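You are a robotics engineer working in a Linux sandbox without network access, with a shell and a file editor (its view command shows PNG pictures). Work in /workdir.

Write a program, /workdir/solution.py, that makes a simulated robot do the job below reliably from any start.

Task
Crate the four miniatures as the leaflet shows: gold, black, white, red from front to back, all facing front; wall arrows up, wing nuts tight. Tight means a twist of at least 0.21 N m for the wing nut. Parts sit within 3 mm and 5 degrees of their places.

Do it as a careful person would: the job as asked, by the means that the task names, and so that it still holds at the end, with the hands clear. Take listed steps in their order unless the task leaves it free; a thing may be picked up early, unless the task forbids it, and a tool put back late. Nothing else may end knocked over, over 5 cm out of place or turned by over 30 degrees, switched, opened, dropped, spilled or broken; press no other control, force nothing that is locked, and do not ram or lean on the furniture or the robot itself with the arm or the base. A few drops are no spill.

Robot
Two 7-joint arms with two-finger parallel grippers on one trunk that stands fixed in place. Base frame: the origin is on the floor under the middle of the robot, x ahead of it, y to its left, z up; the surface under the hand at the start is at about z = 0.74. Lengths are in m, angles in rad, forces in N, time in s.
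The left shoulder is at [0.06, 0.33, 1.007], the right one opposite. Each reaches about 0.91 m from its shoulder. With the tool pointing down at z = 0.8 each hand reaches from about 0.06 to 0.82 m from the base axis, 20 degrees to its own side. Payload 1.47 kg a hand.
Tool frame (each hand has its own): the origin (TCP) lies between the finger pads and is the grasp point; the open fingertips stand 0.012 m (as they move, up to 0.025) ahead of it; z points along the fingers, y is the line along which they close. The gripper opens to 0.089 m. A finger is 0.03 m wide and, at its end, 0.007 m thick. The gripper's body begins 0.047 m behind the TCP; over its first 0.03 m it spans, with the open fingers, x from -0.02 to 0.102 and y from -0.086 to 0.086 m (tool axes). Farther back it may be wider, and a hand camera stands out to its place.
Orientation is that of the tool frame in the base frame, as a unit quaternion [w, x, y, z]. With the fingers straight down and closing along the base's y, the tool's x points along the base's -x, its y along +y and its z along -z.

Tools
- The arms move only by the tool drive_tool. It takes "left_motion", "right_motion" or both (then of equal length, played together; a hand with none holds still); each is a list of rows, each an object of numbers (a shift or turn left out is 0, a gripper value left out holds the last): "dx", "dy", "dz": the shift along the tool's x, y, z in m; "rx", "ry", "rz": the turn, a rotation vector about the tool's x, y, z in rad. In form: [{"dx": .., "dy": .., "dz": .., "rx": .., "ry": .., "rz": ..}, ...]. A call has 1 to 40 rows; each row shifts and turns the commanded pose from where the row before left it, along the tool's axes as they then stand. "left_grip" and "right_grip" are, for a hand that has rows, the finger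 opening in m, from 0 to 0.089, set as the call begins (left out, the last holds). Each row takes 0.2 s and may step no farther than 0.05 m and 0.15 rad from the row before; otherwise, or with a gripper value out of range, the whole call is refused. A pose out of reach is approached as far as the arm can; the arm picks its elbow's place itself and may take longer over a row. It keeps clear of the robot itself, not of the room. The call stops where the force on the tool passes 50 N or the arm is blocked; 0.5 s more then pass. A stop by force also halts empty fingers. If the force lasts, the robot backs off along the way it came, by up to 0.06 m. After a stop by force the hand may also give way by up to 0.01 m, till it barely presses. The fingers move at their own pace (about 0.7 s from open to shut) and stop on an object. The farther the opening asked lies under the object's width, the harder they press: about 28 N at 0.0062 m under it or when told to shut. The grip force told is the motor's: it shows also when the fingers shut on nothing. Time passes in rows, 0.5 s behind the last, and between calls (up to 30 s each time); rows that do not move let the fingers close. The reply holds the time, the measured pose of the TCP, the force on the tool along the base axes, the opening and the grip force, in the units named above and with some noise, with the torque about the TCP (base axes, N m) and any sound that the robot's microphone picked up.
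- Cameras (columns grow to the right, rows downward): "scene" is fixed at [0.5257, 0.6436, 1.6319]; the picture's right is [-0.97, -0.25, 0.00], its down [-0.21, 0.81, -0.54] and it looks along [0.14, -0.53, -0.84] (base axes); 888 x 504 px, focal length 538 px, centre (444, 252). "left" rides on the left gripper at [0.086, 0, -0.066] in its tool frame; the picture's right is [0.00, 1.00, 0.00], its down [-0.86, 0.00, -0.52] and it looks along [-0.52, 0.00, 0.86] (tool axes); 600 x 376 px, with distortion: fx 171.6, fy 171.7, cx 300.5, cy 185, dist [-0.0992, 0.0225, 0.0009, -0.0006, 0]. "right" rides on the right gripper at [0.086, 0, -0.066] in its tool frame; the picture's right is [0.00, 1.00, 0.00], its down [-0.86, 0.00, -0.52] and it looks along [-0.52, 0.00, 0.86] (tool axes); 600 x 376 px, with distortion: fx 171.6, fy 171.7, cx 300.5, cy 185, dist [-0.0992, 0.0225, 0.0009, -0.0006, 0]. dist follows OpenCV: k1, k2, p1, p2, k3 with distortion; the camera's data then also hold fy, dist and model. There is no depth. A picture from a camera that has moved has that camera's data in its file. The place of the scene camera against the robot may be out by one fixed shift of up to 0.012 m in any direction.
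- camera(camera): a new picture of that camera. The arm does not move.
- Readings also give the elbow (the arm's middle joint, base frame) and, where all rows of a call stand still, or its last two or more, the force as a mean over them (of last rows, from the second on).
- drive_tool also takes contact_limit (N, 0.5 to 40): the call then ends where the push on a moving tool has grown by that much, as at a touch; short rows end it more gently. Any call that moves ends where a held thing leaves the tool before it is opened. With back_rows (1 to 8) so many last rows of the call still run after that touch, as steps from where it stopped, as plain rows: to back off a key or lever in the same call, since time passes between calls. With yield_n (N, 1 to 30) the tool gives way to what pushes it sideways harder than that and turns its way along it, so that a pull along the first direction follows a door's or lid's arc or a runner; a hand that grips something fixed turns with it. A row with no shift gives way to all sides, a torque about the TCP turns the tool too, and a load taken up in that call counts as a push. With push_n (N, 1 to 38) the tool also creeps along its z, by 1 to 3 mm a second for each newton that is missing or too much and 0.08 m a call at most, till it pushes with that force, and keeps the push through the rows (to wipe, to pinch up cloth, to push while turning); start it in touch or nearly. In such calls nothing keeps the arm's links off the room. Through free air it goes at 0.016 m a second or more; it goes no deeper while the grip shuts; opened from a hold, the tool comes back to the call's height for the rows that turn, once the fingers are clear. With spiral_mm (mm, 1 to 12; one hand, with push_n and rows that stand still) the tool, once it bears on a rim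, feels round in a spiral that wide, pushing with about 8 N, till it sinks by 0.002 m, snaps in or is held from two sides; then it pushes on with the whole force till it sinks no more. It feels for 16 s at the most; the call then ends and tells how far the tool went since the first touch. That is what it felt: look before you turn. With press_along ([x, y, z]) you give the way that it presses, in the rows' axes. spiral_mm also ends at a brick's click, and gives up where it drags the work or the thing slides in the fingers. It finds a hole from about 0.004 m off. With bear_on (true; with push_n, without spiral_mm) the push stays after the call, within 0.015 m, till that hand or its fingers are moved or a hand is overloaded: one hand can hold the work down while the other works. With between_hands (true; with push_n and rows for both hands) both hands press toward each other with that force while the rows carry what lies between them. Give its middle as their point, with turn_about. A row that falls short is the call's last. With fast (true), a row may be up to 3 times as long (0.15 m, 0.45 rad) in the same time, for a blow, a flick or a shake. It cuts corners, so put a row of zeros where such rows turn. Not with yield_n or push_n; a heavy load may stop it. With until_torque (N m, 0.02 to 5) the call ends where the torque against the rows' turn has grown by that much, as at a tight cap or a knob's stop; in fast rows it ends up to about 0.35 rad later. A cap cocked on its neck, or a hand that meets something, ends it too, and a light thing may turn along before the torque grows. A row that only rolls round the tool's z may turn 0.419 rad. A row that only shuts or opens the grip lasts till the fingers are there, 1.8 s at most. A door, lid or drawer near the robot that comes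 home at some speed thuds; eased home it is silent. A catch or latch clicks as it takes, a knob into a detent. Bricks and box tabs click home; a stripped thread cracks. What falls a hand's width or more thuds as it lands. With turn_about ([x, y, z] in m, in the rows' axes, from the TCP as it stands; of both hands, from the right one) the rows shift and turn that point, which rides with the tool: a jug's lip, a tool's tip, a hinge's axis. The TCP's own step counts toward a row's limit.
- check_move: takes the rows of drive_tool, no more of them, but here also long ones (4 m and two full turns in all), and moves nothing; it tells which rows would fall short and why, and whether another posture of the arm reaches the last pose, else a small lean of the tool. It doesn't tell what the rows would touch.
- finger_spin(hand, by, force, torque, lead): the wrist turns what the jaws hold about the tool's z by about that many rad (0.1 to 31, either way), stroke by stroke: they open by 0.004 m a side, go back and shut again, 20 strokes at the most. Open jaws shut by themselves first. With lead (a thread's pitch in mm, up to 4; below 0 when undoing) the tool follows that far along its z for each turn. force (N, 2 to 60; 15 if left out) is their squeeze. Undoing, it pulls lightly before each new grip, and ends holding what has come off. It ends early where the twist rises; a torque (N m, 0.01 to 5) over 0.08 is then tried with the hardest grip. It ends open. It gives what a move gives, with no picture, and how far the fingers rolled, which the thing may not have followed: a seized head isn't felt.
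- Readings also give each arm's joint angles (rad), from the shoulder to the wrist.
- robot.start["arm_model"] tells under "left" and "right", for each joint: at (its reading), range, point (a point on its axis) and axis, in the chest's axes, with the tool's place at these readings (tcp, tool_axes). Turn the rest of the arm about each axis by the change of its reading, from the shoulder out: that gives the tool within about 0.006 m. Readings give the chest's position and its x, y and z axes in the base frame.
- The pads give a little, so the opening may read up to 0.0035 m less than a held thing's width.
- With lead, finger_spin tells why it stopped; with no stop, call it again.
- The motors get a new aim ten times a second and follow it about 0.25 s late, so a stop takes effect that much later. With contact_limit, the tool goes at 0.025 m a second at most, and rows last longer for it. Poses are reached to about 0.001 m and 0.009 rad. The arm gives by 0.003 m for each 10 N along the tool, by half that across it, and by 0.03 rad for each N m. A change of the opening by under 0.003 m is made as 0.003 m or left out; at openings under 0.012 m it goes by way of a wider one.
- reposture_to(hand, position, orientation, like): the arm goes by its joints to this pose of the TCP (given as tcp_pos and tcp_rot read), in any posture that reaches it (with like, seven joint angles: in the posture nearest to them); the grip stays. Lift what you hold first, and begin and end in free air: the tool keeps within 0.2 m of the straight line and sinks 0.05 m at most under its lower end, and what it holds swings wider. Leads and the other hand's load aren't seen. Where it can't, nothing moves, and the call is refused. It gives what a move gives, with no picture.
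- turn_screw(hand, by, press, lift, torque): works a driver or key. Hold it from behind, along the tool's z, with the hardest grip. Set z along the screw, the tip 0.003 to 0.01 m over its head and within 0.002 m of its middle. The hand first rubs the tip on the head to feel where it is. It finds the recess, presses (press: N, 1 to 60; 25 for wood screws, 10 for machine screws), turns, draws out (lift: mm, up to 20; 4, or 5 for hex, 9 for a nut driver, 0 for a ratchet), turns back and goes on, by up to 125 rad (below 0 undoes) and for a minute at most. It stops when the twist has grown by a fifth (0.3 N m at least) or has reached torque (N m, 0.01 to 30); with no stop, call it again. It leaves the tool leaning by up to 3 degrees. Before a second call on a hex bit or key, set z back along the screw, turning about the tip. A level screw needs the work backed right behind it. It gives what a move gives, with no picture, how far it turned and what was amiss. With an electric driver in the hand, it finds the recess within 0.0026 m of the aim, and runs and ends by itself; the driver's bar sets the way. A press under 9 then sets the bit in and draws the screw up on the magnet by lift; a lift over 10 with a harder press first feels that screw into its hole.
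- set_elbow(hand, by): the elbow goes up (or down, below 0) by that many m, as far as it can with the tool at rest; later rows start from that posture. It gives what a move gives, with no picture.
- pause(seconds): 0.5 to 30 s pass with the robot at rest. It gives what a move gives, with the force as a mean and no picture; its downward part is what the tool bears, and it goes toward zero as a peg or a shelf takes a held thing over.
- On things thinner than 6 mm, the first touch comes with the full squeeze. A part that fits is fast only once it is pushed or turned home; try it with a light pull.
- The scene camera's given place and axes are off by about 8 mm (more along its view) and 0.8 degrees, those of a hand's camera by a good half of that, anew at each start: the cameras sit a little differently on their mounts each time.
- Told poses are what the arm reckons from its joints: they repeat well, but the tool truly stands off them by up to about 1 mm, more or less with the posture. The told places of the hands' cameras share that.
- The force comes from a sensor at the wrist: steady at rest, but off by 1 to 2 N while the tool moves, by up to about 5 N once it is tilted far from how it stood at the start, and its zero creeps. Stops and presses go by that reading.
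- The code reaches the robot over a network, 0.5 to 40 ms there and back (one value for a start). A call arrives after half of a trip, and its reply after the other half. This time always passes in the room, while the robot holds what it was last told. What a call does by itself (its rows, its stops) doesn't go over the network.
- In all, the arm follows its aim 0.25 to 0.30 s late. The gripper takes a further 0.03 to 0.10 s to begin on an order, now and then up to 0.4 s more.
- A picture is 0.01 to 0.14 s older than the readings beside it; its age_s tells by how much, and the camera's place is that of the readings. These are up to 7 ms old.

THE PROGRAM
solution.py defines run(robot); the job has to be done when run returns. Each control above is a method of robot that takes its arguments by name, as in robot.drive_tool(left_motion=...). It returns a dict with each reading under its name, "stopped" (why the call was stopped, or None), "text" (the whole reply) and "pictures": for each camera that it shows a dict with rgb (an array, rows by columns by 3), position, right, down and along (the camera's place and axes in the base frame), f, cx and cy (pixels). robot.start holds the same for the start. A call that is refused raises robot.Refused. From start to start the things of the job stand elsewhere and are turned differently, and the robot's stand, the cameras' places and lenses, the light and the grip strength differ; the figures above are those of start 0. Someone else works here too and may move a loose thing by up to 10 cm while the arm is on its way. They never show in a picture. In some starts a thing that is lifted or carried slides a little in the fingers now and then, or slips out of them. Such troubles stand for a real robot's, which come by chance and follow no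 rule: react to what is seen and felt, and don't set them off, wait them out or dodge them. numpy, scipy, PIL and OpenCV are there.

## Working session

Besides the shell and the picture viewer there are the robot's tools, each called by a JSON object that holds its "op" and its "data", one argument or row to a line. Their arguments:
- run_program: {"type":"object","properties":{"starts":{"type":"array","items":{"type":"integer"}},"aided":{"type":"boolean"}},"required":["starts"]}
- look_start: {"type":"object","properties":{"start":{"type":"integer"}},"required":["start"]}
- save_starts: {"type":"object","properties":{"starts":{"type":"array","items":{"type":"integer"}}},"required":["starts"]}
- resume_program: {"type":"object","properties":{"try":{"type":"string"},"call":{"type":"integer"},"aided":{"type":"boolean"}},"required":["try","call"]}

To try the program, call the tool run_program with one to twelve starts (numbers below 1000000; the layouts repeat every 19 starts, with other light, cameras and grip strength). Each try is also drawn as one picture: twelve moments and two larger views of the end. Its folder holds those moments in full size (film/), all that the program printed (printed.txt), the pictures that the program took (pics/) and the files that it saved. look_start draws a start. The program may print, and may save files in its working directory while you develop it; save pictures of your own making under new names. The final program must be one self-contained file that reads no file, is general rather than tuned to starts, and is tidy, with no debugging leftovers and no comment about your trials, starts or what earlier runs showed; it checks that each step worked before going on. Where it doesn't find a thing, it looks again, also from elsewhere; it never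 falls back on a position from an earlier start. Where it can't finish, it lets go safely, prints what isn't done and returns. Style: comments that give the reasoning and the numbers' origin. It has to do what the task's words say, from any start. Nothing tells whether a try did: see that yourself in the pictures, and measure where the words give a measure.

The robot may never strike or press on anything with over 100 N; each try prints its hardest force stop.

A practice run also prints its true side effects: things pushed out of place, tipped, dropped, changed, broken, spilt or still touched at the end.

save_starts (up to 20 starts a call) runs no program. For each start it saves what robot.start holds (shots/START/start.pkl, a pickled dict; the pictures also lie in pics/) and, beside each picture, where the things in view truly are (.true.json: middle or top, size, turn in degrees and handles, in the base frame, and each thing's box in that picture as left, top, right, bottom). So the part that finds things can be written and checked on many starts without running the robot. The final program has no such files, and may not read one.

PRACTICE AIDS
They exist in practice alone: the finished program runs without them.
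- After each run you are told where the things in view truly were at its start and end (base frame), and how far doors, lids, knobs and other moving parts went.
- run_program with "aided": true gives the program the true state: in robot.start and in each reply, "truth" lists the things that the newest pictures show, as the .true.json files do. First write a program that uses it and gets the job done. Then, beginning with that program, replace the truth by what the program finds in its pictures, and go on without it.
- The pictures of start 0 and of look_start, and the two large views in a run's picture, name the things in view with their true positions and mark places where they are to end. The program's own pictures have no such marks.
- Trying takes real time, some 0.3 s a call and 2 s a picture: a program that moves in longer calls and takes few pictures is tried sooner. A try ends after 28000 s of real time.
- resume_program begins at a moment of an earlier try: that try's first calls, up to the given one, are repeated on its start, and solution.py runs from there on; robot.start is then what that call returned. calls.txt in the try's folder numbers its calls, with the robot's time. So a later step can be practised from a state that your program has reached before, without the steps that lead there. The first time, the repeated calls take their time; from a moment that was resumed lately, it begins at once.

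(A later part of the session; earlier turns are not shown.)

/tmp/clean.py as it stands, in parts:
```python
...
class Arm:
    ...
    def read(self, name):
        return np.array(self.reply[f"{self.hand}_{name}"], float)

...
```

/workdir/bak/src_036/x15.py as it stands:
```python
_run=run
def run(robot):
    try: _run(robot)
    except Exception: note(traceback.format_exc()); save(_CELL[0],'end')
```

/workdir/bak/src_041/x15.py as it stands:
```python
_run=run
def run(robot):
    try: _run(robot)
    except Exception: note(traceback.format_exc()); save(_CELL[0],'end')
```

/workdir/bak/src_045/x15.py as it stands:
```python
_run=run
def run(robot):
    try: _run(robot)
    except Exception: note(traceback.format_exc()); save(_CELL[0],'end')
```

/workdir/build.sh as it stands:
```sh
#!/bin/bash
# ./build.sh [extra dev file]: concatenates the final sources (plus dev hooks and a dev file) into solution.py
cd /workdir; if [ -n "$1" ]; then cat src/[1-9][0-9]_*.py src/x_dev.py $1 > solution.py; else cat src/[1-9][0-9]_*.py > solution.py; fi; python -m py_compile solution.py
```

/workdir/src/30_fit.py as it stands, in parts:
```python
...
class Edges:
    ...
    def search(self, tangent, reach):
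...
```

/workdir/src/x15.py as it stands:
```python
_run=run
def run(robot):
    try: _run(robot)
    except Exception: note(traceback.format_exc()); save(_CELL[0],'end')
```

```bash
cd /workdir && python t60.py 046 && grep -hE "calibrated|TOUCH|missing" runs/046_*/log.txt | cut -c16-140 | awk '{print}' | grep -v "missing.*0, 'blue comb': 0, 'black comb': 0, 'batten': 0, 'nut': 0" | head -50
```

```text
046_start200 19 worst 3.2 ['nut 49 mm at [ 455. -257.  756.]', 'nut 72 mm at [ 562. -221.  755.]', 'nut 122 mm at [ 612. -236.  756.]']
046_start201 19 worst 2.7 ['nut 243 mm at [ 457. -368.  745.]', 'nut 167 mm at [ 484. -288.  756.]', 'nut 152 mm at [ 468. -229.  755.]']
046_start202 19 worst 3.0 ['nut 119 mm at [ 531. -459.  746.]', 'nut 65 mm at [ 424. -309.  756.]', 'nut 62 mm at [ 427. -419.  758.]']
046_start203 19 worst 1.6 ['nut 172 mm at [ 421. -188.  756.]', 'nut 63 mm at [ 454. -363.  747.]', 'nut 72 mm at [ 409. -288.  756.]']
046_start204 19 worst 2.2 ['nut 95 mm at [ 448. -217.  755.]', 'nut 61 mm at [ 511. -251.  756.]', 'nut 101 mm at [ 495. -204.  755.]']
046_start205 19 worst 1.7 ['nut 70 mm at [ 484. -253.  755.]', 'nut 103 mm at [ 442. -300.  755.]', 'nut 139 mm at [ 500. -324.  755.]']
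046_start206 19 worst 0.7 ['nut 193 mm at [ 483. -363.  747.]', 'nut 50 mm at [ 477. -220.  757.]', 'nut 150 mm at [ 477. -320.  757.]']
046_start207 19 worst 2.5 ['nut 197 mm at [ 424. -417.  746.]', 'nut 61 mm at [ 479. -251.  755.]', 'nut 162 mm at [ 433. -382.  756.]']
046_start208 19 worst 3.0 ['nut 50 mm at [ 523. -182.  755.]', 'nut 131 mm at [ 507. -331.  755.]', 'nut 181 mm at [ 485. -384.  747.]']
 calibrated 0 0 [0.73 0.78 0.61 0.66]
 TOUCH (np.float64(748.7977715527632), np.float64(1.7021446812468533)) [ 436.21 -194.67] True 17
 calibrated 0 0 [0.56 0.71 0.6  0.65]
 calibrated 15 0 [0.75 0.72 0.67 0.59]
 TOUCH (np.float64(749.1518318483445), np.float64(0.9734116672822646)) [ 448.65 -134.03] True 17
 calibrated 0 0 [0.77 0.85 0.65 0.69]
 missing {'lid': 0, 'blue comb': 0, 'black comb': 0, 'batten': 0, 'nut': 1}
 TOUCH (np.float64(748.6301719384866), np.float64(1.7640595604370146)) [ 447.06 -243.81] True 21
 calibrated 0 0 [0.68 0.76 0.66 0.66]
 TOUCH (np.float64(749.4499713243112), np.float64(2.405175372546142)) [ 437.17 -134.6 ] True 19
 calibrated 0 0 [0.7  0.78 0.56 0.69]
 TOUCH (np.float64(748.7017449380915), np.float64(0.8133818976440166)) [ 408.29 -195.44] True 17
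 calibrated 0 0 [0.72 0.75 0.71 0.66]
 TOUCH (np.float64(748.4855801199606), np.float64(0.5640463697644815)) [ 447.98 -134.2 ] True 17
 calibrated 0 0 [0.7  0.77 0.63 0.69]
 missing {'lid': 0, 'blue comb': 0, 'black comb': 0, 'batten': 0, 'nut': 1}
 TOUCH (np.float64(748.6197775602595), np.float64(2.155481176062346)) [ 437.43 -145.23] True 21
 calibrated 0 0 [0.7  0.75 0.57 0.62]
 TOUCH (np.float64(748.3157331354897), np.float64(0.38483231742425517)) [ 447.51 -184.49] True 17
 calibrated 0 0 [0.67 0.72 0.59 0.71]
 TOUCH (np.float64(748.5575929711702), np.float64(0.2666998544529342)) [ 437.14 -144.26] True 17
```

```bash
cd /workdir && ./build.sh src/x15.py && cat ev.sh && du -sh runs && df -h /workdir | tail -1
```

```text
#!/bin/bash
# ev.sh RUNNO : notable events per start
for d in runs/$1_start*; do echo "== ${d#runs/}"; grep -E "TROUBLE|SOUGHT|RACK|NO ASIDE|fork blocked|go failed|HARD|REFUSED" $d/log.txt 2>/dev/null| sed 's/cpu *[0-9.]*//; s/stopped in row.*//; s/\[[0-9, ]*\]$//; s/array//g; s/\.[0-9][0-9]*//; s/  */ /g' | cut -c1-${W:-135} | head -${N:-8}; done
9.1G	runs
/dev/vda        252G   11G   71G  14% /
```

{"op": "run_program", "data": {
  "starts": [143,144,145,146,147,148,149,150]
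}}

```text
start 143: the program ran to its end; ended at 2109 s after 1118 calls; force stops 0; side effects: none; picture: runs/047_start143/film.png
truly, at the start (base frame, m): gold framed miniature middle [0.517, 0.22, 0.794], turned -90.0 degrees; crate wall middle [0.597, 0.385, 0.805], turned -90.0 degrees; black framed miniature middle [0.357, 0.22, 0.794], turned -90.0 degrees; crate wall middle [0.517, 0.385, 0.805], turned -90.0 degrees; white framed miniature middle [0.597, 0.22, 0.794], turned -90.0 degrees; crate wall middle [0.437, 0.385, 0.805], turned -90.0 degrees; red framed miniature middle [0.437, 0.22, 0.794], turned -90.0 degrees; crate wall middle [0.357, 0.385, 0.805], turned -90.0 degrees; black foam comb middle [0.392, -0.1, 0.762], turned -90.0 degrees; blue foam comb middle [0.557, -0.1, 0.761], turned -90.0 degrees; lid batten middle [0.399, 0.035, 0.755], turned 0.0 degrees; black foam comb middle [0.392, -0.158, 0.762], turned -90.0 degrees; blue foam comb middle [0.557, -0.158, 0.761], turned -90.0 degrees; lid batten middle [0.304, 0.111, 0.752], turned 173.0 degrees; crate lid middle [0.518, -0.389, 0.763], turned -100.0 degrees; wing nut middle [0.488, -0.223, 0.756], turned 170.0 degrees
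truly, at the end (base frame, m): crate wall middle [0.534, 0.113, 0.827], turned -180.0 degrees; crate wall middle [0.535, -0.039, 0.827], turned -180.0 degrees; crate wall middle [0.458, 0.037, 0.827], turned -90.0 degrees; lid batten middle [0.534, 0.117, 0.895], turned 90.0 degrees; lid batten middle [0.535, -0.042, 0.895], turned 90.0 degrees; crate lid middle [0.535, 0.037, 0.897], turned -90.0 degrees; wing nut middle [0.615, 0.118, 0.91], turned 145.0 degrees; wing nut middle [0.454, 0.118, 0.91], turned 51.0 degrees; wing nut middle [0.454, -0.043, 0.91], turned -125.0 degrees; wing nut middle [0.615, -0.043, 0.91], turned -131.0 degrees
Trying again: the wall has left the fingers.
The crate is packed and shut.

start 144: the program ran to its end; ended at 2973 s after 1590 calls; force stops 0; side effects: none; picture: runs/047_start144/film.png
truly, at the start (base frame, m): gold framed miniature middle [0.567, 0.27, 0.794], turned -90.0 degrees; crate wall middle [0.647, 0.435, 0.805], turned -90.0 degrees; black framed miniature middle [0.407, 0.27, 0.794], turned -90.0 degrees; crate wall middle [0.567, 0.435, 0.805], turned -90.0 degrees; white framed miniature middle [0.647, 0.27, 0.794], turned -90.0 degrees; crate wall middle [0.487, 0.435, 0.805], turned -90.0 degrees; red framed miniature middle [0.487, 0.27, 0.794], turned -90.0 degrees; crate wall middle [0.407, 0.435, 0.805], turned -90.0 degrees; black foam comb middle [0.442, -0.05, 0.762], turned -90.0 degrees; blue foam comb middle [0.638, -0.051, 0.761], turned 84.0 degrees; lid batten middle [0.449, 0.085, 0.755], turned 0.0 degrees; black foam comb middle [0.595, -0.104, 0.762], turned -92.0 degrees; blue foam comb middle [0.386, -0.216, 0.761], turned 20.0 degrees; lid batten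 middle [0.397, 0.085, 0.755], turned 0.0 degrees; crate lid middle [0.63, -0.319, 0.763], turned -78.0 degrees; wing nut middle [0.613, -0.184, 0.756], turned -103.0 degrees
truly, at the end (base frame, m): crate wall middle [0.584, 0.161, 0.827], turned 180.0 degrees; crate wall middle [0.583, 0.008, 0.827], turned 180.0 degrees; crate wall middle [0.508, 0.085, 0.827], turned -90.0 degrees; lid batten middle [0.584, 0.005, 0.895], turned 90.0 degrees; lid batten middle [0.583, 0.166, 0.895], turned 90.0 degrees; crate lid middle [0.585, 0.086, 0.897], turned -90.0 degrees; wing nut middle [0.665, 0.165, 0.91], turned 143.0 degrees; wing nut middle [0.503, 0.005, 0.91], turned 55.0 degrees; wing nut middle [0.664, 0.004, 0.91], turned -39.0 degrees; wing nut middle [0.504, 0.166, 0.91], turned 53.0 degrees; crating job board middle [0.527, 0.085, 0.754], turned -90.0 degrees; crate base middle [0.584, 0.085, 0.831], turned -90.0 degrees
Trying again: the wall has left the fingers.
Trying again: the batten has left the fingers.
Trying again: the batten doesn't go in.
Trying again: the batten is not where it should be.
Trying again: the nut has left the fingers.
The crate is packed and shut.

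start 145: the program ran to its end; ended at 2186 s after 1152 calls; force stops 0; side effects: none; picture: runs/047_start145/film.png
truly, at the start (base frame, m): gold framed miniature middle [0.567, 0.17, 0.794], turned -90.0 degrees; crate wall middle [0.647, 0.335, 0.805], turned -90.0 degrees; black framed miniature middle [0.407, 0.17, 0.794], turned -90.0 degrees; crate wall middle [0.567, 0.335, 0.805], turned -90.0 degrees; white framed miniature middle [0.647, 0.17, 0.794], turned -90.0 degrees; crate wall middle [0.487, 0.335, 0.805], turned -90.0 degrees; red framed miniature middle [0.487, 0.17, 0.794], turned -90.0 degrees; crate wall middle [0.407, 0.335, 0.805], turned -90.0 degrees; black foam comb middle [0.442, -0.15, 0.762], turned -90.0 degrees; blue foam comb middle [0.607, -0.15, 0.761], turned -90.0 degrees; lid batten middle [0.449, -0.015, 0.755], turned 0.0 degrees; black foam comb middle [0.442, -0.208, 0.762], turned -90.0 degrees; blue foam comb middle [0.607, -0.208, 0.761], turned -90.0 degrees; lid batten middle [0.397, -0.015, 0.755], turned 0.0 degrees; crate lid middle [0.587, -0.345, 0.763], turned -90.0 degrees; wing nut middle [0.456, -0.365, 0.756], turned 10.0 degrees
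truly, at the end (base frame, m): crate wall middle [0.586, 0.061, 0.827], turned 180.0 degrees; crate wall middle [0.586, -0.092, 0.827], turned 180.0 degrees; crate wall middle [0.51, -0.016, 0.827], turned -90.0 degrees; lid batten middle [0.585, -0.096, 0.895], turned -90.0 degrees; lid batten middle [0.586, 0.065, 0.895], turned -90.0 degrees; crate lid middle [0.586, -0.015, 0.897], turned -90.0 degrees; wing nut middle [0.667, 0.064, 0.91], turned 144.0 degrees; wing nut middle [0.506, 0.065, 0.91], turned -40.0 degrees; wing nut middle [0.505, -0.096, 0.91], turned -129.0 degrees; wing nut middle [0.666, -0.097, 0.91], turned 50.0 degrees
Trying again: the miniature is not where it should be.
The crate is packed and shut.

start 146: the program ran to its end; ended at 2477 s after 1303 calls; force stops 0; side effects: none; picture: runs/047_start146/film.png
truly, at the start (base frame, m): gold framed miniature middle [0.517, 0.27, 0.794], turned -90.0 degrees; crate wall middle [0.597, 0.435, 0.805], turned -90.0 degrees; black framed miniature middle [0.357, 0.27, 0.794], turned -90.0 degrees; crate wall middle [0.517, 0.435, 0.805], turned -90.0 degrees; white framed miniature middle [0.597, 0.27, 0.794], turned -90.0 degrees; crate wall middle [0.437, 0.435, 0.805], turned -90.0 degrees; red framed miniature middle [0.437, 0.27, 0.794], turned -90.0 degrees; crate wall middle [0.357, 0.435, 0.805], turned -90.0 degrees; black foam comb middle [0.392, -0.05, 0.762], turned -90.0 degrees; blue foam comb middle [0.557, -0.05, 0.761], turned -90.0 degrees; lid batten middle [0.399, 0.085, 0.755], turned 0.0 degrees; black foam comb middle [0.345, -0.11, 0.762], turned 89.0 degrees; blue foam comb middle [0.557, -0.108, 0.761], turned -90.0 degrees; lid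 batten middle [0.314, 0.068, 0.755], turned -159.0 degrees; crate lid middle [0.623, -0.267, 0.763], turned 1.0 degrees; wing nut middle [0.391, -0.357, 0.746], turned 48.0 degrees
truly, at the end (base frame, m): crate wall middle [0.531, 0.16, 0.827], turned 180.0 degrees; crate wall middle [0.53, 0.007, 0.827], turned 180.0 degrees; crate wall middle [0.454, 0.084, 0.827], turned -90.0 degrees; lid batten middle [0.532, 0.163, 0.895], turned -90.0 degrees; lid batten middle [0.531, 0.004, 0.895], turned -90.0 degrees; crate lid middle [0.531, 0.085, 0.897], turned 90.0 degrees; wing nut middle [0.61, 0.003, 0.91], turned -37.0 degrees; wing nut middle [0.449, 0.004, 0.91], turned 55.0 degrees; wing nut middle [0.611, 0.164, 0.91], turned 51.0 degrees; wing nut middle [0.45, 0.165, 0.91], turned -37.0 degrees; crating job board middle [0.477, 0.085, 0.754], turned -90.0 degrees; crate base middle [0.53, 0.084, 0.831], turned -90.0 degrees
Trying again: the miniature has left the fingers.
Trying again: the nut is not where it should be.
The crate is packed and shut.

start 147: the program ran to its end; ended at 2293 s after 1195 calls; force stops 0; side effects: none; picture: runs/047_start147/film.png
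truly, at the start (base frame, m): gold framed miniature middle [0.567, 0.22, 0.794], turned -90.0 degrees; crate wall middle [0.647, 0.385, 0.805], turned -90.0 degrees; black framed miniature middle [0.407, 0.22, 0.794], turned -90.0 degrees; crate wall middle [0.567, 0.385, 0.805], turned -90.0 degrees; white framed miniature middle [0.647, 0.22, 0.794], turned -90.0 degrees; crate wall middle [0.487, 0.385, 0.805], turned -90.0 degrees; red framed miniature middle [0.487, 0.22, 0.794], turned -90.0 degrees; crate wall middle [0.407, 0.385, 0.805], turned -90.0 degrees; black foam comb middle [0.442, -0.1, 0.762], turned -90.0 degrees; blue foam comb middle [0.607, -0.1, 0.761], turned -90.0 degrees; lid batten middle [0.449, 0.035, 0.755], turned 0.0 degrees; black foam comb middle [0.442, -0.158, 0.762], turned -90.0 degrees; blue foam comb middle [0.607, -0.158, 0.761], turned -90.0 degrees; lid batten middle [0.397, 0.035, 0.755], turned 0.0 degrees; crate lid middle [0.662, -0.337, 0.763], turned 118.0 degrees; wing nut middle [0.484, -0.305, 0.755], turned -56.0 degrees
truly, at the end (base frame, m): crate wall middle [0.585, 0.113, 0.827], turned 180.0 degrees; crate wall middle [0.584, -0.04, 0.827], turned 180.0 degrees; crate wall middle [0.508, 0.037, 0.827], turned -90.0 degrees; lid batten middle [0.584, -0.043, 0.895], turned 90.0 degrees; lid batten middle [0.585, 0.116, 0.895], turned 90.0 degrees; crate lid middle [0.584, 0.037, 0.897], turned 90.0 degrees; wing nut middle [0.665, -0.044, 0.91], turned -127.0 degrees; wing nut middle [0.504, -0.044, 0.91], turned -126.0 degrees; wing nut middle [0.665, 0.117, 0.91], turned -128.0 degrees; wing nut middle [0.504, 0.117, 0.91], turned -36.0 degrees
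Trying again: the wall is not where it should be.
Trying again: the nut is not where it should be.
The crate is packed and shut.

start 148: the program ran to its end; ended at 2318 s after 1233 calls; force stops 0; side effects: none; picture: runs/047_start148/film.png
truly, at the start (base frame, m): gold framed miniature middle [0.567, 0.27, 0.794], turned -90.0 degrees; crate wall middle [0.647, 0.435, 0.805], turned -90.0 degrees; black framed miniature middle [0.407, 0.27, 0.794], turned -90.0 degrees; crate wall middle [0.567, 0.435, 0.805], turned -90.0 degrees; white framed miniature middle [0.647, 0.27, 0.794], turned -90.0 degrees; crate wall middle [0.487, 0.435, 0.805], turned -90.0 degrees; red framed miniature middle [0.487, 0.27, 0.794], turned -90.0 degrees; crate wall middle [0.407, 0.435, 0.805], turned -90.0 degrees; black foam comb middle [0.442, -0.05, 0.762], turned -90.0 degrees; blue foam comb middle [0.656, -0.059, 0.761], turned -93.0 degrees; lid batten middle [0.471, 0.097, 0.755], turned 179.0 degrees; black foam comb middle [0.331, -0.143, 0.753], turned 8.0 degrees; blue foam comb middle [0.607, -0.108, 0.761], turned -90.0 degrees; lid batten middle [0.397, 0.085, 0.755], turned 0.0 degrees; crate lid middle [0.637, -0.244, 0.763], turned 16.0 degrees; wing nut middle [0.441, -0.199, 0.756], turned -151.0 degrees
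truly, at the end (base frame, m): crate wall middle [0.583, 0.162, 0.827], turned 180.0 degrees; crate wall middle [0.583, 0.009, 0.827], turned 180.0 degrees; crate wall middle [0.507, 0.084, 0.827], turned -90.0 degrees; lid batten middle [0.584, 0.005, 0.895], turned 90.0 degrees; lid batten middle [0.583, 0.166, 0.895], turned 90.0 degrees; crate lid middle [0.585, 0.085, 0.897], turned 90.0 degrees; wing nut middle [0.503, 0.004, 0.91], turned -124.0 degrees; wing nut middle [0.664, 0.165, 0.91], turned 146.0 degrees; wing nut middle [0.664, 0.004, 0.91], turned -128.0 degrees; wing nut middle [0.503, 0.165, 0.91], turned -127.0 degrees; crating job board middle [0.527, 0.085, 0.754], turned -90.0 degrees; crate base middle [0.583, 0.085, 0.831], turned -90.0 degrees
The crate is packed and shut.

start 149: the program ran to its end; ended at 2373 s after 1169 calls; force stops 0; side effects: none; picture: runs/047_start149/film.png
truly, at the start (base frame, m): gold framed miniature middle [0.617, 0.27, 0.794], turned -90.0 degrees; crate wall middle [0.697, 0.435, 0.805], turned -90.0 degrees; black framed miniature middle [0.457, 0.27, 0.794], turned -90.0 degrees; crate wall middle [0.617, 0.435, 0.805], turned -90.0 degrees; white framed miniature middle [0.697, 0.27, 0.794], turned -90.0 degrees; crate wall middle [0.537, 0.435, 0.805], turned -90.0 degrees; red framed miniature middle [0.537, 0.27, 0.794], turned -90.0 degrees; crate wall middle [0.457, 0.435, 0.805], turned -90.0 degrees; black foam comb middle [0.492, -0.05, 0.762], turned -90.0 degrees; blue foam comb middle [0.682, -0.044, 0.761], turned -97.0 degrees; lid batten middle [0.499, 0.085, 0.755], turned 0.0 degrees; black foam comb middle [0.492, -0.108, 0.762], turned -90.0 degrees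; blue foam comb middle [0.657, -0.108, 0.761], turned -90.0 degrees; lid batten middle [0.447, 0.085, 0.755], turned 0.0 degrees; crate lid middle [0.604, -0.26, 0.763], turned 176.0 degrees; wing nut middle [0.477, -0.17, 0.758], turned 0.0 degrees
truly, at the end (base frame, m): crate wall middle [0.634, 0.161, 0.827], turned -180.0 degrees; crate wall middle [0.635, 0.008, 0.827], turned -180.0 degrees; crate wall middle [0.558, 0.084, 0.827], turned -90.0 degrees; lid batten middle [0.635, 0.005, 0.895], turned 90.0 degrees; lid batten middle [0.634, 0.164, 0.895], turned -90.0 degrees; crate lid middle [0.636, 0.084, 0.897], turned -90.0 degrees; wing nut middle [0.554, 0.004, 0.91], turned 53.0 degrees; wing nut middle [0.715, 0.165, 0.91], turned -33.0 degrees; wing nut middle [0.715, 0.004, 0.91], turned -127.0 degrees; wing nut middle [0.554, 0.165, 0.91], turned 49.0 degrees
Trying again: the nut is not where it should be.
The crate is packed and shut.

start 150: the program ran to its end; ended at 2142 s after 1091 calls; force stops 0; side effects: none; picture: runs/047_start150/film.png
truly, at the start (base frame, m): gold framed miniature middle [0.567, 0.22, 0.794], turned -90.0 degrees; crate wall middle [0.647, 0.385, 0.805], turned -90.0 degrees; black framed miniature middle [0.407, 0.22, 0.794], turned -90.0 degrees; crate wall middle [0.567, 0.385, 0.805], turned -90.0 degrees; white framed miniature middle [0.647, 0.22, 0.794], turned -90.0 degrees; crate wall middle [0.487, 0.385, 0.805], turned -90.0 degrees; red framed miniature middle [0.487, 0.22, 0.794], turned -90.0 degrees; crate wall middle [0.407, 0.385, 0.805], turned -90.0 degrees; black foam comb middle [0.442, -0.1, 0.762], turned -90.0 degrees; blue foam comb middle [0.607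, -0.1, 0.761], turned -90.0 degrees; lid batten middle [0.449, 0.035, 0.755], turned 0.0 degrees; black foam comb middle [0.356, -0.262, 0.761], turned -21.0 degrees; blue foam comb middle [0.562, -0.197, 0.761], turned -54.0 degrees; lid batten middle [0.397, 0.035, 0.755], turned 0.0 degrees; crate lid middle [0.581, -0.411, 0.762], turned 113.0 degrees; wing nut middle [0.427, -0.22, 0.758], turned 0.0 degrees
truly, at the end (base frame, m): crate wall middle [0.581, 0.112, 0.827], turned -179.0 degrees; crate wall middle [0.584, -0.041, 0.827], turned -179.0 degrees; crate wall middle [0.507, 0.034, 0.827], turned -89.0 degrees; lid batten middle [0.585, -0.044, 0.895], turned 91.0 degrees; lid batten middle [0.581, 0.116, 0.895], turned 91.0 degrees; crate lid middle [0.584, 0.036, 0.897], turned 91.0 degrees; wing nut middle [0.662, 0.118, 0.91], turned -32.0 degrees; wing nut middle [0.504, -0.046, 0.91], turned -126.0 degrees; wing nut middle [0.665, -0.043, 0.91], turned 52.0 degrees; wing nut middle [0.501, 0.115, 0.91], turned 50.0 degrees
Trying again: the black comb is not where it should be.
The crate is packed and shut.
```

```bash
cd /workdir && N=14 ./ev.sh 047 && grep -h "torque" runs/047_*/log.txt | awk '{printf "%s ", $5}' ; echo; grep -h PLACED runs/047_*/log.txt | sed 's/.*PLACED //' | awk '{k=$1; for(i=1;i<=NF;i++) if($i=="off"){d=$(i+1);a=$(i+3)}; if(d>m[k]&&d<8)m[k]=d; if(a>n[k]&&a<8)n[k]=a} END{for(k in m) print k,m[k],n[k]}'
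```

```text
== 047_start143
 747 TROUBLE the wall has left the fingers 
 762 SOUGHT wall [517.48 384.06 804.57] (([517.48, 383.33, 747.25]), ([-0., 0., 1.])) 
== 047_start144
 711 TROUBLE the wall has left the fingers 
 722 SOUGHT wall [407.44 435.24 804.96] (([407.27, 432.36, 859.77]), ([ 0., 0., -1.])) 
1078 TROUBLE the batten has left the fingers 
1093 SOUGHT batten [397.16 85.74 754.89] (([396.26, 85.12, 748.11]), ([0. , 0.02, 1. ])) 
1367 TROUBLE the batten doesn't go in None [0.0319, 0.0181]
1413 TROUBLE the batten is not where it should be None [0.0319, 0.0319]
1427 SOUGHT batten [447.73 -47.54 759.7 ] (([446.85, -46.55, 747.63]), ([-0.01, 0. , 1. ])) 
1704 TROUBLE the nut has left the fingers stopped (right hand): the held thing left the tool; the commanded pose is now the measured on
1717 SOUGHT nut [501.72 -26.04 757.88] (([521.34, -55.3 , 748.97]), ([0. , 0.01, 1. ])) 
== 047_start145
 155 SOUGHT black comb [ 440.72 -207.47 761.44] (([ 426.68, -234.64, 747.81]), ([-0. , -0.02, 1. ])) 
 541 TROUBLE the miniature is not where it should be None [0.0224, 0.0405]
 554 SOUGHT miniature [536.76 -17.91 793.94] (([536.01, -16.74, 780.07]), ([-0. , -0.01, 1. ])) 
== 047_start146
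 338 TROUBLE the miniature has left the fingers 
 355 SOUGHT miniature [597. 269.82 794. ] (([594.63, 270.37, 748.95]), ([ 0. , -0.02, 1. ])) 
1473 TROUBLE the nut is not where it should be None [0.0319, 0.0161]
1485 SOUGHT nut [ 437.02 -134.52 757.97] (([ 499.72, -116.49, 748.99]), ([0., 0., 1.])) 
== 047_start147
 673 TROUBLE the wall is not where it should be None [0.0189, 0.0396]
 686 SOUGHT wall [509.01 30.03 807.7 ] (([509.21, 32.18, 769.24]), ([0. , 0.01, 1. ])) 
1434 TROUBLE the nut is not where it should be None [0.032, 0.0304]
1448 SOUGHT nut [ 497.76 -239.35 756.85] (([ 509.28, -248. , 754.94]), ([ 0.28, 0.96, -0.01])) 
== 047_start148
 248 SOUGHT black comb [446.23 -73.55 767.23] (([446.39, -85.51, 748.33]), ([0. , 0.01, 1. ])) 
 270 SOUGHT nut [ 441.16 -198.01 755.75] (([ 487.5 , -131.04, 756.08]), ([-0.28, 0.96, -0.05])) 
== 047_start149
 319 NO ASIDE batten [([447.74, 84.89, 755.24])]
 319 NO ASIDE batten [([499.58, 85.02, 755.24])]
1974 TROUBLE the nut is not where it should be None [0.0191, 0.0371]
1986 SOUGHT nut [ 482.8 -362.05 756.04] (([ 490.56, -358.95, 744.28]), ([ 0.26, 0.97, -0.01])) 
== 047_start150
 145 TROUBLE the black comb is not where it should be None [0.04, 0.0]
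 162 SOUGHT black comb [ 442.2 -100.63 761.47] (([ 456.72, -171.63, 747.81]), ([-0. , -0.01, 1. ])) 
idle idle idle idle idle idle idle idle idle idle idle idle idle idle idle idle idle idle idle idle idle idle idle idle idle idle idle idle idle idle idle idle 
batten 1.6 3.6
lid 1.7 0.4
miniature 2.9 1.2
wall 5.6 3.2
black 1.9 1.4
blue 1.5 1.7
```

View /workdir/runs/047_start144/film.png

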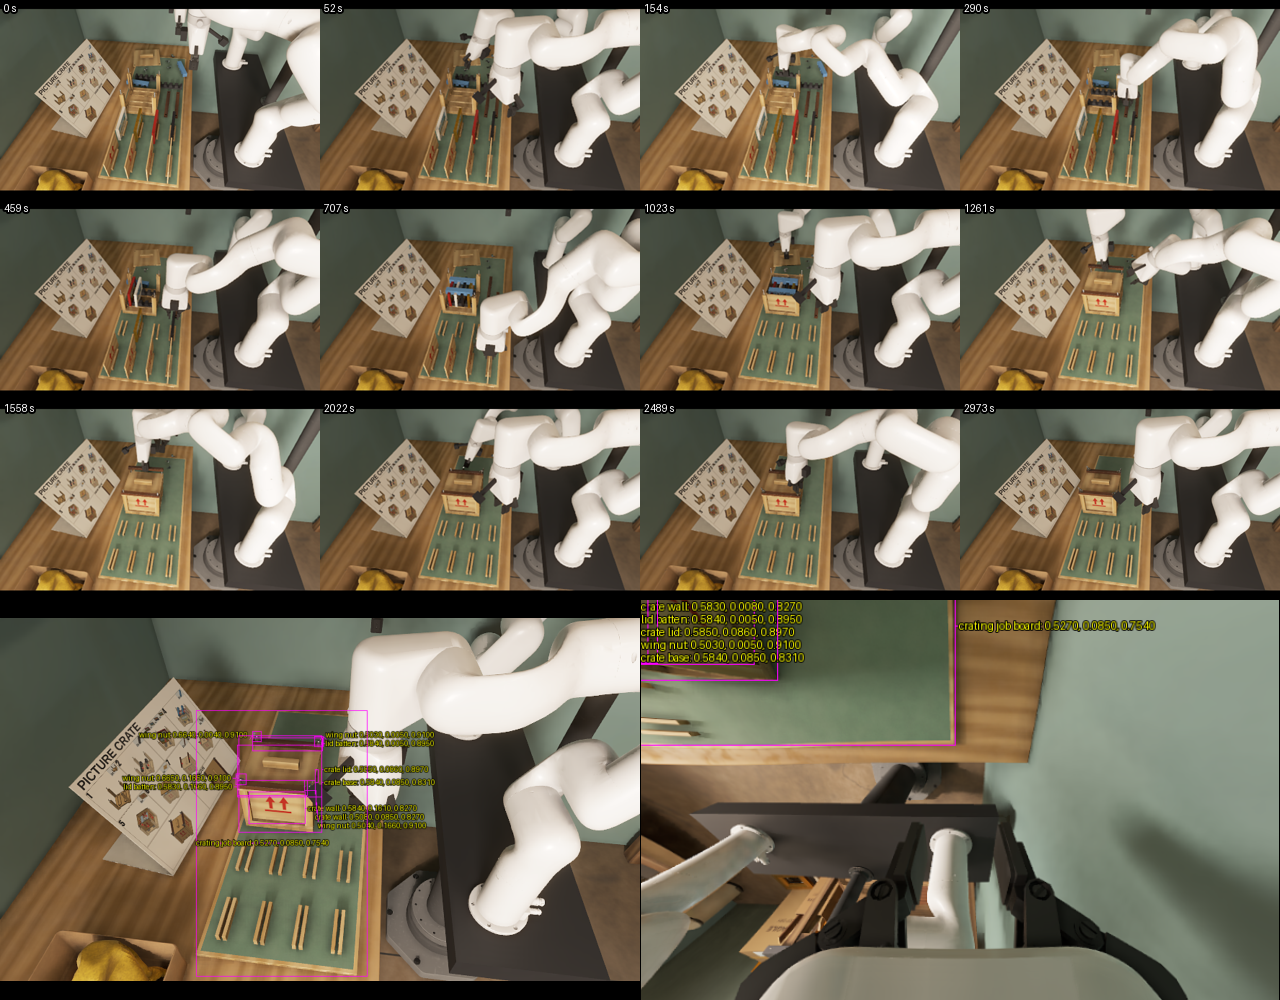

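```bash
cd /workdir && grep -h "   torque" runs/047_*/log.txt | sed 's/.*torque \([0-9.]*\).*/\1/' | tr '\n' ' '; echo; f(){ awk -v a=$2 -v b=$3 '$1>=a && $1<=b' runs/047_start$1/log.txt | grep -vE "try |SAVE" | sed 's/cpu *[0-9.]*//; s/  */ /g' | cut -c1-150; }; echo 145; f 145 480 620; echo 147; f 147 620 740
```

```text
0.32 0.30 0.34 0.32 0.32 0.31 0.38 0.35 0.30 0.32 0.31 0.36 0.30 0.35 0.34 0.31 0.31 0.32 0.31 0.30 0.32 0.33 0.30 0.35 0.32 0.30 0.30 0.30 0.32 0.30 0.32 0.32 
145
 480.5 confirm 0.77 155 [-0.03 0.66 0.43 2.68 0.17 -4.76] views 63
 486.0 down [ 0.14 -0.26 0.22 -4.1 -1.23 2.38] [-0.3 -0.7 -0.2] None q3 -0.02
 487.2 shut 13.3 [-0.4 -0.7 0. ] 28.1
 489.1 lifted [-0.4 -0.6 -1.3] 0.0133
 499.8 watch True [ 0.02 -0.2 0.05]
 499.8 crate 0.71 1815 1 [-0.27 -0.16 -0.38 -0.79 0.59 0.77] views [64, 65]
 499.8 miniature 0.78 125 [ -1.16 -0.62 2.33 -4.24 -23.32 2.29]
 507.4 crate 0.70 1703 1 [ 0.45 0.08 -0.53 -1.86 -0.59 0.97] views [66, 67]
 507.4 miniature 0.65 260 [ -1.17 -0.62 2.08 -2.31 -22.58 1.54]
 520.5 stop [ 0.47 -0.33 -1.22] [ 0.1 -0.2 1.7]
 520.5 lowered [ 0.47 -0.33 -1.22] [ 0.1 -0.2 1.7] q3 0.05
 520.5 feel (0, 0)
 521.4 open [-0.3 -0.5 -0.4]
 527.1 crate 0.71 2065 1 [-0.05 -0.38 -0.22 -1.76 0.72 -0.75] views [68, 69]
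 527.1 miniature 0.78 279 [ -47.2 -2.14 33.03 6.11 8.98 -1568.57]
 527.1 PLACED miniature off 2.9 mm 0.6 deg [537.3 -17.76 826.25]
 541.9 crate 0.71 4236 1 [-0.49 -0.11 -0.29 0.16 0.19 0.25] views [70, 71, 72]
 541.9 miniature 0.68 683 [ -46.76 -2.91 31.14 1.8 -12.93 -1573.68]
 541.9 PLACED miniature off 2.8 mm 0.7 deg [536.76 -17.91 824.28]
 541.9 TROUBLE the miniature is not where it should be None [0.0224, 0.0405]
 554.7 crate 0.62 6496 6 [-0.53 0.54 -0.37 -1.64 0.75 0.4 ] views [73, 74, 75, 76, 77]
 554.7 located 0.66 (array([536.41, -16.86, 825.07]), array([-0. , -0.01, 1. ]))
 554.7 SOUGHT miniature [536.76 -17.91 793.94] (array([536.01, -16.74, 780.07]), array([-0. , -0.01, 1. ])) [73, 74, 75, 76, 77]
 554.7 orient miniature gold [-0.03 -0.03 0.01 0.02] 
 573.9 orient miniature gold [-0.03 -0.03 0.01 0.02] 
 576.6 orient miniature gold [-0.08 0.02 -0.04 0.26] 
 576.6 stray True
 576.6 neighbour batten [395.77 -14.71 754.44] 0.79 861 
 576.6 neighbour batten [447.69 -14.69 754.44] 0.78 702 
 576.6 PLACED miniature off 2.4 mm 0.5 deg [536.41 -16.86 825.07]
 576.6 MOVE blue comb None right cost 0.0 lean 0 open 0.040 0.040 11 6 from [ 605.45 -207.5 760.44]
 589.2 confirm 0.87 133 [ 0.26 0.64 0.18 -0.09 -0.22 -0.37] views 80
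 595.0 down [-0.2 -0.73 0.17 -1.91 1.78 -1.81] [-0.4 -0.7 0.4] None q3 0.01
 596.2 shut 16.3 [-0.8 -0.5 2.8] 27.5
 598.1 lifted [-0.5 -0.6 0.2] 0.0163
 607.8 watch True [-0.16 0.04 0.03]
 607.8 crate 0.72 2374 1 [ 0.01 0.58 -0.36 1.46 -0.24 2. ] views [81, 82]
 607.8 blue comb 0.82 262 [ 0.14 -0.18 1.05 -1.41 -5.07 0.42]
 612.7 crate 0.71 2217 1 [-0.35 -0.05 0.17 0.71 1.05 -0.97] views [83, 84]
 612.7 blue comb 0.82 273 [ 0.19 -0.09 0.92 0.47 -3.23 -0.45]
147
 620.2 down [ 0.06 -0.2 0.4 -1.84 -4.37 -1.18] [ 0.8 0. -0.2] None q3 -0.01
 621.1 shut 4.8 [ 0.7 0.1 -0.2] 18.9
 623.1 lifted [ 0.5 0.1 -1.2] 0.0048
 633.2 watch True [-0.14 -0.08 0.03]
 633.2 crate 0.70 1962 1 [0.26 1.95 0.18 0.36 0.26 2.47] views [75, 76]
 633.2 wall 0.75 191 [-0.15 0.17 -1.26 2.29 3.51 1.78]
 636.6 crate 0.70 1910 1 [-0.35 -0.19 -0.33 0.21 0.2 -0.25] views [77, 78]
 636.6 wall 0.72 243 [-0.06 0.11 -0.14 1.39 -0.52 2.49]
 652.8 lowered [0.44 0.3 0.94] [-0.1 -0.5 0.3] q3 0.03
 652.8 feel (0, 0)
 653.8 open [ 0.5 -0.3 -0.1]
 659.2 crate 0.72 2027 1 [ 0.15 -0.12 0.37 0.29 -0.66 -0.63] views [79, 80]
 659.2 wall 0.70 246 [ -76.38 0.02 24.82 40.29 34.1 -1568.77]
 659.2 PLACED wall off 3.8 mm 2.7 deg [508.41 33.33 828.92]
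 673.7 crate 0.68 2673 1 [ 0.33 -0.63 0.11 0.6 -3.37 0.05] views [81, 82, 83]
 673.7 wall 0.78 346 [ -75.9 -2.3 23.89 43.54 39.61 -1585.9 ]
 673.7 PLACED wall off 5.6 mm 3.2 deg [509.01 30.03 827.43]
 673.7 TROUBLE the wall is not where it should be None [0.0189, 0.0396]
 686.9 crate 0.65 4989 6 [-0.23 -1.02 -0.41 -0.62 0.06 1.33] views [84, 85, 86, 87, 88]
 686.9 located 0.76 (array([508.67, 32.38, 825.24]), array([0. , 0.01, 1. ]))
 686.9 SOUGHT wall [509.01 30.03 807.7 ] (array([509.21, 32.18, 769.24]), array([0. , 0.01, 1. ])) [84, 85, 86, 87, 88]
 686.9 orient wall None [-0.03 -0.03 0.01 0.02] 
 705.3 orient wall None [-0.03 -0.03 0.01 0.02] 
 708.0 orient wall None [-0.6 -0.6 0.59 0.6 ] 
 708.0 stray True
 708.0 neighbour batten [396.56 34.96 753.85] 0.85 746 
 708.0 neighbour batten [448.43 35.01 753.85] 0.76 634 
 708.0 PLACED wall off 1.9 mm 0.6 deg [508.67 32.38 825.24]
 721.4 crate 0.77 959 1 [ 0.21 2.03 0.3 0.16 -0.77 -0.96] views [91]
 721.4 wall 0.91 102 [ -75.6 -2.55 22.61 -2.95 -17.19 -1571.49]
 727.0 down [ 0.46 -1.71 0.78 1.43 -4.16 -0.67] [ 0.2 0. -0.1] None q3 0.07
 727.9 shut 5.3 [-1.8 0.3 -0.4] 18.4
 729.0 raised [0. 0. 0.] [-2. 0. -0.4] [-0.01 0.17 0.05]
 730.6 dragged [-10.81 -3.15 -0.16 -0.81 0.87 0.8 ] [-5.8 0.2 1.2] [ 6.7 1.8 -0.6] [ 0.09 -0.08 0.08] 0.0053 None
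 732.1 set [-5.8 0.1 1. ] [6.5 1.3 0.8] [0.04 0. 0.07]
 738.1 crate 0.72 943 1 [ 4.09 -0.77 0.02 -0.66 -3.13 -4.88] views [92]
 738.1 MOVE wall None left cost 0.0 lean 0 open 0.019 0.019 8 10 from [487.05 385.22 803.85]
```

```bash
cd /workdir && f(){ awk -v a=$2 -v b=$3 '$1>=a && $1<=b' runs/047_start$1/log.txt | grep -vE "try |SAVE" | sed 's/cpu *[0-9.]*//; s/  */ /g' | cut -c1-130; }; f 144 1090 1215;  echo ...; f 144 1345 1500
```

```text
1093.9 crate 0.70 1744 1 [ 0.09 -0.49 0.18 -0.66 -0.31 -1.58] views [126, 127, 128, 129, 130]
1093.9 located 0.77 (array([396.16, 85.13, 754.1 ]), array([0. , 0.02, 1. ]))
1093.9 SOUGHT batten [397.16 85.74 754.89] (array([396.26, 85.12, 748.11]), array([0. , 0.02, 1. ])) [126, 127, 128, 129, 130]
1093.9 stray False
1093.9 neighbour batten [447.38 -45.36 754.34] 0.82 679 
1093.9 MOVE batten None left cost 0.0 lean 0 open 0.032 0.032 11 5 from [396.16 85.13 754.87]
1117.3 confirm 0.82 158 [-0.39 0.48 -0.44 0.2 0.01 2.77] views 131
1123.0 down [ 0.14 0.16 -0.17 2.63 0.02 -1.1 ] [0.3 0.1 0.1] None q3 0.00
1124.0 shut 18.1 [0.1 0. 0.3] 28.2
1125.9 lifted [ 0.4 0.3 -0.4] 0.0181
1137.1 watch True [-0.14 -0.08 0.03]
1137.1 crate 0.65 1197 1 [-0.24 -0.6 -0.46 1.47 1.83 -0.17] views [132, 133]
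1137.1 batten 0.82 316 [ 0.52 -0.15 3.39 -0.47 -1.8 1.31]
1140.5 crate 0.63 1273 6 [-0.35 0.16 -0.12 2.94 2.78 -0.42] views [134, 135]
1140.5 batten 0.80 304 [ 0.4 -0.1 3.1 -0.18 -3.42 0.52]
1156.2 stop [ 0.42 0.68 -0.86] [-0.4 0.3 0.4]
1156.2 lowered [ 0.42 0.68 -0.86] [-0.4 0.3 0.4] q3 -0.01
1156.2 feel (0, 0)
1157.2 open [-0.1 -0.2 0. ]
1161.4 crate 0.64 1299 6 [-0.03 0.1 0.05 0.6 1.32 0.87] views [136, 137]
1161.4 batten 0.79 328 [ 0.49 80.19 138.47 -14.01 1.84 -2.7 ]
1161.4 PLACED batten off 0.8 mm 0.8 deg [570.74 164.58 893.26]
1161.4 MOVE batten None right cost 0.0 lean 0 open 0.032 0.032 11 5 from [447.38 -45.36 754.34]
1181.2 confirm 0.83 158 [ 0.32 0.25 -0.41 -0.04 -0.22 0.55] views 138
1187.0 down [-0.12 -0.08 0.63 2.86 -1.85 1.97] [-1.2 0.1 0.5] None q3 0.13
1188.0 shut 18.1 [-1.2 0.2 0.4] 27.7
1190.0 lifted [-1.2 0.3 -0.1] 0.0181
1200.3 watch True [-0.14 0.08 0.03]
1200.3 crate 0.67 1352 1 [-0.14 2.13 -0.68 -0.03 1.25 4.18] views [139, 140]
1200.3 batten 0.78 309 [ 0.8 -0.21 -0.66 0.83 -3.64 2.01]
1204.1 crate 0.67 1356 1 [-0.02 0.38 -0.43 -3.15 1.65 1.21] views [141, 142]
1204.1 batten 0.76 309 [ 1.01 -0.26 -0.1 1.07 -9.87 1.9 ]
1212.9 stop [-0.34 0.15 22.91] [-0.3 -0.2 0.4]
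1212.9 lowered [-0.34 0.15 22.91] [-0.3 -0.2 0.4] q3 0.01
...
1353.8 stop [0.22 0.78 4.14] [ 0.1 -0.2 1.2]
1353.8 lowered [0.22 0.78 4.14] [ 0.1 -0.2 1.2] q3 0.05
1356.8 crate 0.66 1594 1 [ 0.09 -0.18 0.82 -2.94 -0.94 0.64] views [167, 168]
1356.8 batten 0.74 317 [ -4.11 -0.12 -3.06 2.29 193.25 -0.41]
1366.1 stop [-0.32 -1.01 23.21] [-0.2 -0.1 0.8]
1366.1 lowered [-0.32 -1.01 23.21] [-0.2 -0.1 0.8] q3 0.06
1367.4 TROUBLE the batten doesn't go in None [0.0319, 0.0181]
1388.1 open [-2.7 -3.1 1.7]
1394.3 MOVE batten None right cost 0.0 lean 0 open 0.032 0.032 10 5 from [446.67 -46.19 773.7 ]
1403.3 confirm 0.46 158 [-1.35 -1.07 -0.23 0.01 -0.04 4.68] views 169
1409.1 down [ 0.03 0.66 0.69 2.54 -2.26 5.71] [-1.3 0.2 0.6] None q3 0.01
1410.3 shut 0.0 [-1. 0.1 0.4] 22.2
1413.9 TROUBLE the batten is not where it should be None [0.0319, 0.0319]
1427.9 crate 0.64 3352 6 [ 0.31 0.12 0.9 -5.28 -1.91 -4.48] views [170, 171, 172, 173, 174]
1427.9 located 0.69 (array([446.85, -46.59, 753.63]), array([-0.01, 0. , 1. ]))
1427.9 SOUGHT batten [447.73 -47.54 759.7 ] (array([446.85, -46.55, 747.63]), array([-0.01, 0. , 1. ])) [170, 171, 172, 173, 174]
1427.9 stray False
1427.9 MOVE batten None left cost 0.0 lean 0 open 0.032 0.032 11 5 from [446.85 -46.59 754.87]
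1454.2 confirm 0.79 158 [-0.45 0.43 -0.45 -0.01 -0.26 0.8 ] views 175
1459.9 down [ 0.52 -0.11 0.96 -2.82 -0.26 -0.92] [ 0.2 -0.4 -0.3] None q3 0.03
1460.9 shut 18.1 [ 0.3 -0.3 -0.2] 27.8
1462.9 lifted [ 0.3 -0.6 -0.4] 0.0181
1474.5 watch True [-0.05 -0.16 0.03]
1474.5 crate 0.69 1827 1 [-0.51 1.43 -0.23 -0.53 1.7 2.98] views [176, 177]
1474.5 batten 0.75 302 [ 0.21 -0.21 0.14 -0.74 -1.49 2.19]
1478.7 crate 0.68 1704 1 [ 0.07 0.15 -0.43 -3.62 1.87 -0.66] views [178, 179]
1478.7 batten 0.74 299 [ 0.05 -0.26 -1.12 -0.71 3.55 2.54]
1482.8 stop [-0.17 0.21 25.42] [-0.2 0.1 1.1]
1482.8 lowered [-0.17 0.21 25.42] [-0.2 0.1 1.1] q3 0.00
1485.2 crate 0.69 1697 1 [-0.42 -0.37 -0.37 -3.89 2.4 0.63] views [180, 181]
1485.2 batten 0.73 301 [ 0.04 -0.26 -1.08 -0.72 3.53 1.7 ]
1489.4 stop [ 0.66 -0.39 25.38] [-0.2 0. 1.7]
1489.4 lowered [ 0.66 -0.39 25.38] [-0.2 0. 1.7] q3 0.00
1491.8 crate 0.68 1702 1 [-0.14 -0.73 -0.3 -3.63 2.05 -0.57] views [182, 183]
1491.8 batten 0.73 302 [ 0.1 -0.27 -0.99 -0.7 2.34 1.53]
```

```bash
cd /workdir && cat > t61.py <<'E'
import glob,re,collections,numpy as np
P=collections.defaultdict(list); F=collections.defaultdict(list)
for d in sorted(glob.glob('runs/03[7-9]_*')+glob.glob('runs/04[0-47-9]_*')+glob.glob('runs/05*_*')):
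    try: L=open(d+'/log.txt').read().split('\n')
    except: continue
    kind=None;low=0;first=True
    for l in L:
        m=re.search(r'MOVE (.*?) (None|red|white|black|gold) (left|right)',l)
        if m: kind=m.group(1);low=0;first=True
        if 'lowered' in l: low+=1
        if ' feel ' in l or "doesn't go in" in l: F[kind].append(low if 'feel' in l else 99)
        m=re.search(r'PLACED (.*) off ([\d.]+) mm ([\d.]+) deg',l)
        if m and first and m.group(1)==kind: P[kind].append((float(m.group(2)),float(m.group(3)),d[5:])); first=False
for k,v in P.items():
    a=np.array([x[0] for x in v]); print(k,len(a),'hist',np.histogram(a,[0,.5,1,1.5,2,2.5,3,4,999])[0],[(x[0],x[2]) for x in v if x[0]>2.2][:9])
for k,v in F.items(): print(k,sorted(collections.Counter(v).items()))
E
python t61.py; sed -n '/^def crate_shape/,/^SHAPES/p' src/20_shapes.py | head -120
```

```text
black comb 94 hist [14 61 15  3  0  0  0  1] [(6.0, '040_start117')]
miniature 186 hist [ 23 113  39   3   3   2   3   0] [(3.1, '040_start120'), (3.3, '043_start125'), (3.2, '043_start127'), (2.3, '043_start130'), (2.7, '044_start136'), (2.9, '047_start145')]
blue comb 86 hist [ 8 42 29  6  0  0  0  1] [(4.0, '044_start136')]
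wall 168 hist [ 2 44 79 29  5  1  8  0] [(3.8, '037_start107'), (3.5, '037_start109'), (3.6, '044_start139'), (2.6, '044_start142'), (3.0, '044_start142'), (3.8, '047_start144'), (3.8, '047_start146'), (3.8, '047_start147'), (3.4, '047_start148')]
lid 42 hist [ 0  5 12 18  6  0  0  1] [(435.3, '037_start106')]
batten 81 hist [ 7 37 23 11  1  2  0  0] [(2.6, '040_start115'), (2.6, '040_start121')]
black comb [(1, 87), (2, 7)]
miniature [(1, 183), (2, 3)]
blue comb [(1, 86)]
wall [(1, 161), (2, 6), (7, 1)]
lid [(1, 40), (4, 1)]
batten [(1, 74), (2, 2), (4, 1), (7, 3), (13, 1), (99, 1)]
nut [(1, 147), (2, 1), (3, 1)]
def crate_shape():
    solids = [box((-88, 88), (-88, 88), (12, FLOOR))]
    posts = (FLOOR, POST_TOP)
    for sx, sy in CORNERS:
        solids += [box((58 * sx, 88 * sx), (58 * sy, 88 * sy), (0, 12)),
                   box((73.6 * sx, 88 * sx), (73.6 * sy, 88 * sy), posts),
                   box((68 * sx, 73.6 * sx), (79.6 * sy, 88 * sy), posts),
                   box((79.6 * sx, 88 * sx), (68 * sy, 73.6 * sy), posts),
                   box((68 * sx, 73.4 * sx), (68 * sy, 73.4 * sy), posts),
                   rod(STUD * sx, STUD * sy, 3, (POST_TOP, STUD_TOP - 0.5)),
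                   box((-60, 60), (CHANNEL * sy + 14.4 * sx, CHANNEL * sy + 19.4 * sx), (FLOOR, FLOOR + 5)),
                   box((67.5 * sx, 72.5 * sx), (CHANNEL * sy - 13, CHANNEL * sy + 13), (FLOOR, FLOOR + 5))]
    return Shape(solids)


@functools.lru_cache(maxsize=None)
def comb_shape(kind, width=26):
    """A back with five teeth whose tips are chamfered by 2 mm toward the slots.
    It is of foam, and in a grip it narrows to the jaws' opening over its whole length."""
    def level(z):
        return z if kind == "black comb" else height - z

    height, ys = (26 if kind == "black comb" else 24), (-width / 2, width / 2)
    solids = [box((-66, 66), ys, (level(0), level(COMB_BACK)))]
    for middle in (-64, -32, 0, 32, 64):
        outline = [(np.clip(middle + side * half, -66, 66), level(z)) for side in SIDES
                   for half, z in ((9, COMB_BACK), (9, height - 3), (7, height))]
        solids.append(slab(outline, ys))
    return Shape(solids)


def frame_shape():
    """The picture faces -y and lies sunk in a moulding that is rounded off; the back has a brown panel."""
    marks = [e for y, x, z, side in ((6.6, 53, 31, 1), (-2, 52, 31, -1))
             for rim in [[(-x, y, 45 - z), (x, y, 45 - z), (x, y, 45 + z), (-x, y, 45 + z)]]
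             for k in range(4) for e in line(rim[k - 1], rim[k], (0, side, 0))]
    return Shape([box((-66, 66), (-5.6, 6.6), (0, FRAME_HEIGHT)), box((-62, 62), (-6.5, -5.6), (4, 86), drawn=False)], marks)


def lid_shape():
    holes = [e for sx, sy in CORNERS for e in ring(STUD * sx, STUD * sy, LID_THICK, 4)]
    return Shape([box((-89, 89), (-89, 89), (0, LID_THICK)), box((-44, 44), (-10, 10), (LID_THICK, 28))], holes)


def batten_shape():
    holes = [e for side in SIDES for e in ring(STUD * side, 0, BATTEN_THICK, 3.8)]
    return Shape([box((-90, 90), (-9, 9), (0, BATTEN_THICK))], holes)


def nut_shape():
    wing = [(5.5, 1), (14.5, 7), (16, 16), (14.5, 18), (10, 18), (5, 8)]
    wings = [slab([(x * side, z) for x, z in wing], (-1.25, 1.25)) for side in SIDES]
    return Shape([rod(0, 0, 6.8, (0, NUT_BODY))] + wings, ring(0, 0, NUT_BODY, 3.2) + ring(0, 0, 0, 3.2, -1),
                 spacing=1.5)


# The board's frame lies in the middle of its green mat; the racks are pairs of cleats on it.
MAT, BOARD_RIM, BOARD_THICK = (156.7, 422.0), 8.0, 9.0
RACK_X, FRAME_RACK_Y, WALL_RACK_Y = (-120.0, -40.0, 40.0, 120.0), 185.0, 350.0
RACK_DEPTH = {"miniature": 13.0, "wall": 19.0}


def board_shape():
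    x1, y1 = np.add(MAT, BOARD_RIM)
    solids = [box((-x1, x1), (-y1, y1), (-BOARD_THICK, 0), drawn=False)]
    for x, side in itertools.product(RACK_X, SIDES):
        solids += [box((x + 7 * side, x + 15 * side), (FRAME_RACK_Y - 40, FRAME_RACK_Y + 40), (0, RACK_DEPTH["miniature"])),
                   box((x + 3 * side, x + 11 * side), (WALL_RACK_Y - 45, WALL_RACK_Y + 45), (0, RACK_DEPTH["wall"]))]
    mat = [(MAT[0] * sx, MAT[1] * sy, 0) for sx, sy in ((-1, -1), (1, -1), (1, 1), (-1, 1))]
    return Shape(solids, [e for k in range(4) for e in line(mat[k - 1], mat[k], (0, 0, 1))], spacing=5.0)


# Each part's frame: origin under its middle, x along its length, y across the grip, z up.
SHAPES = {
```

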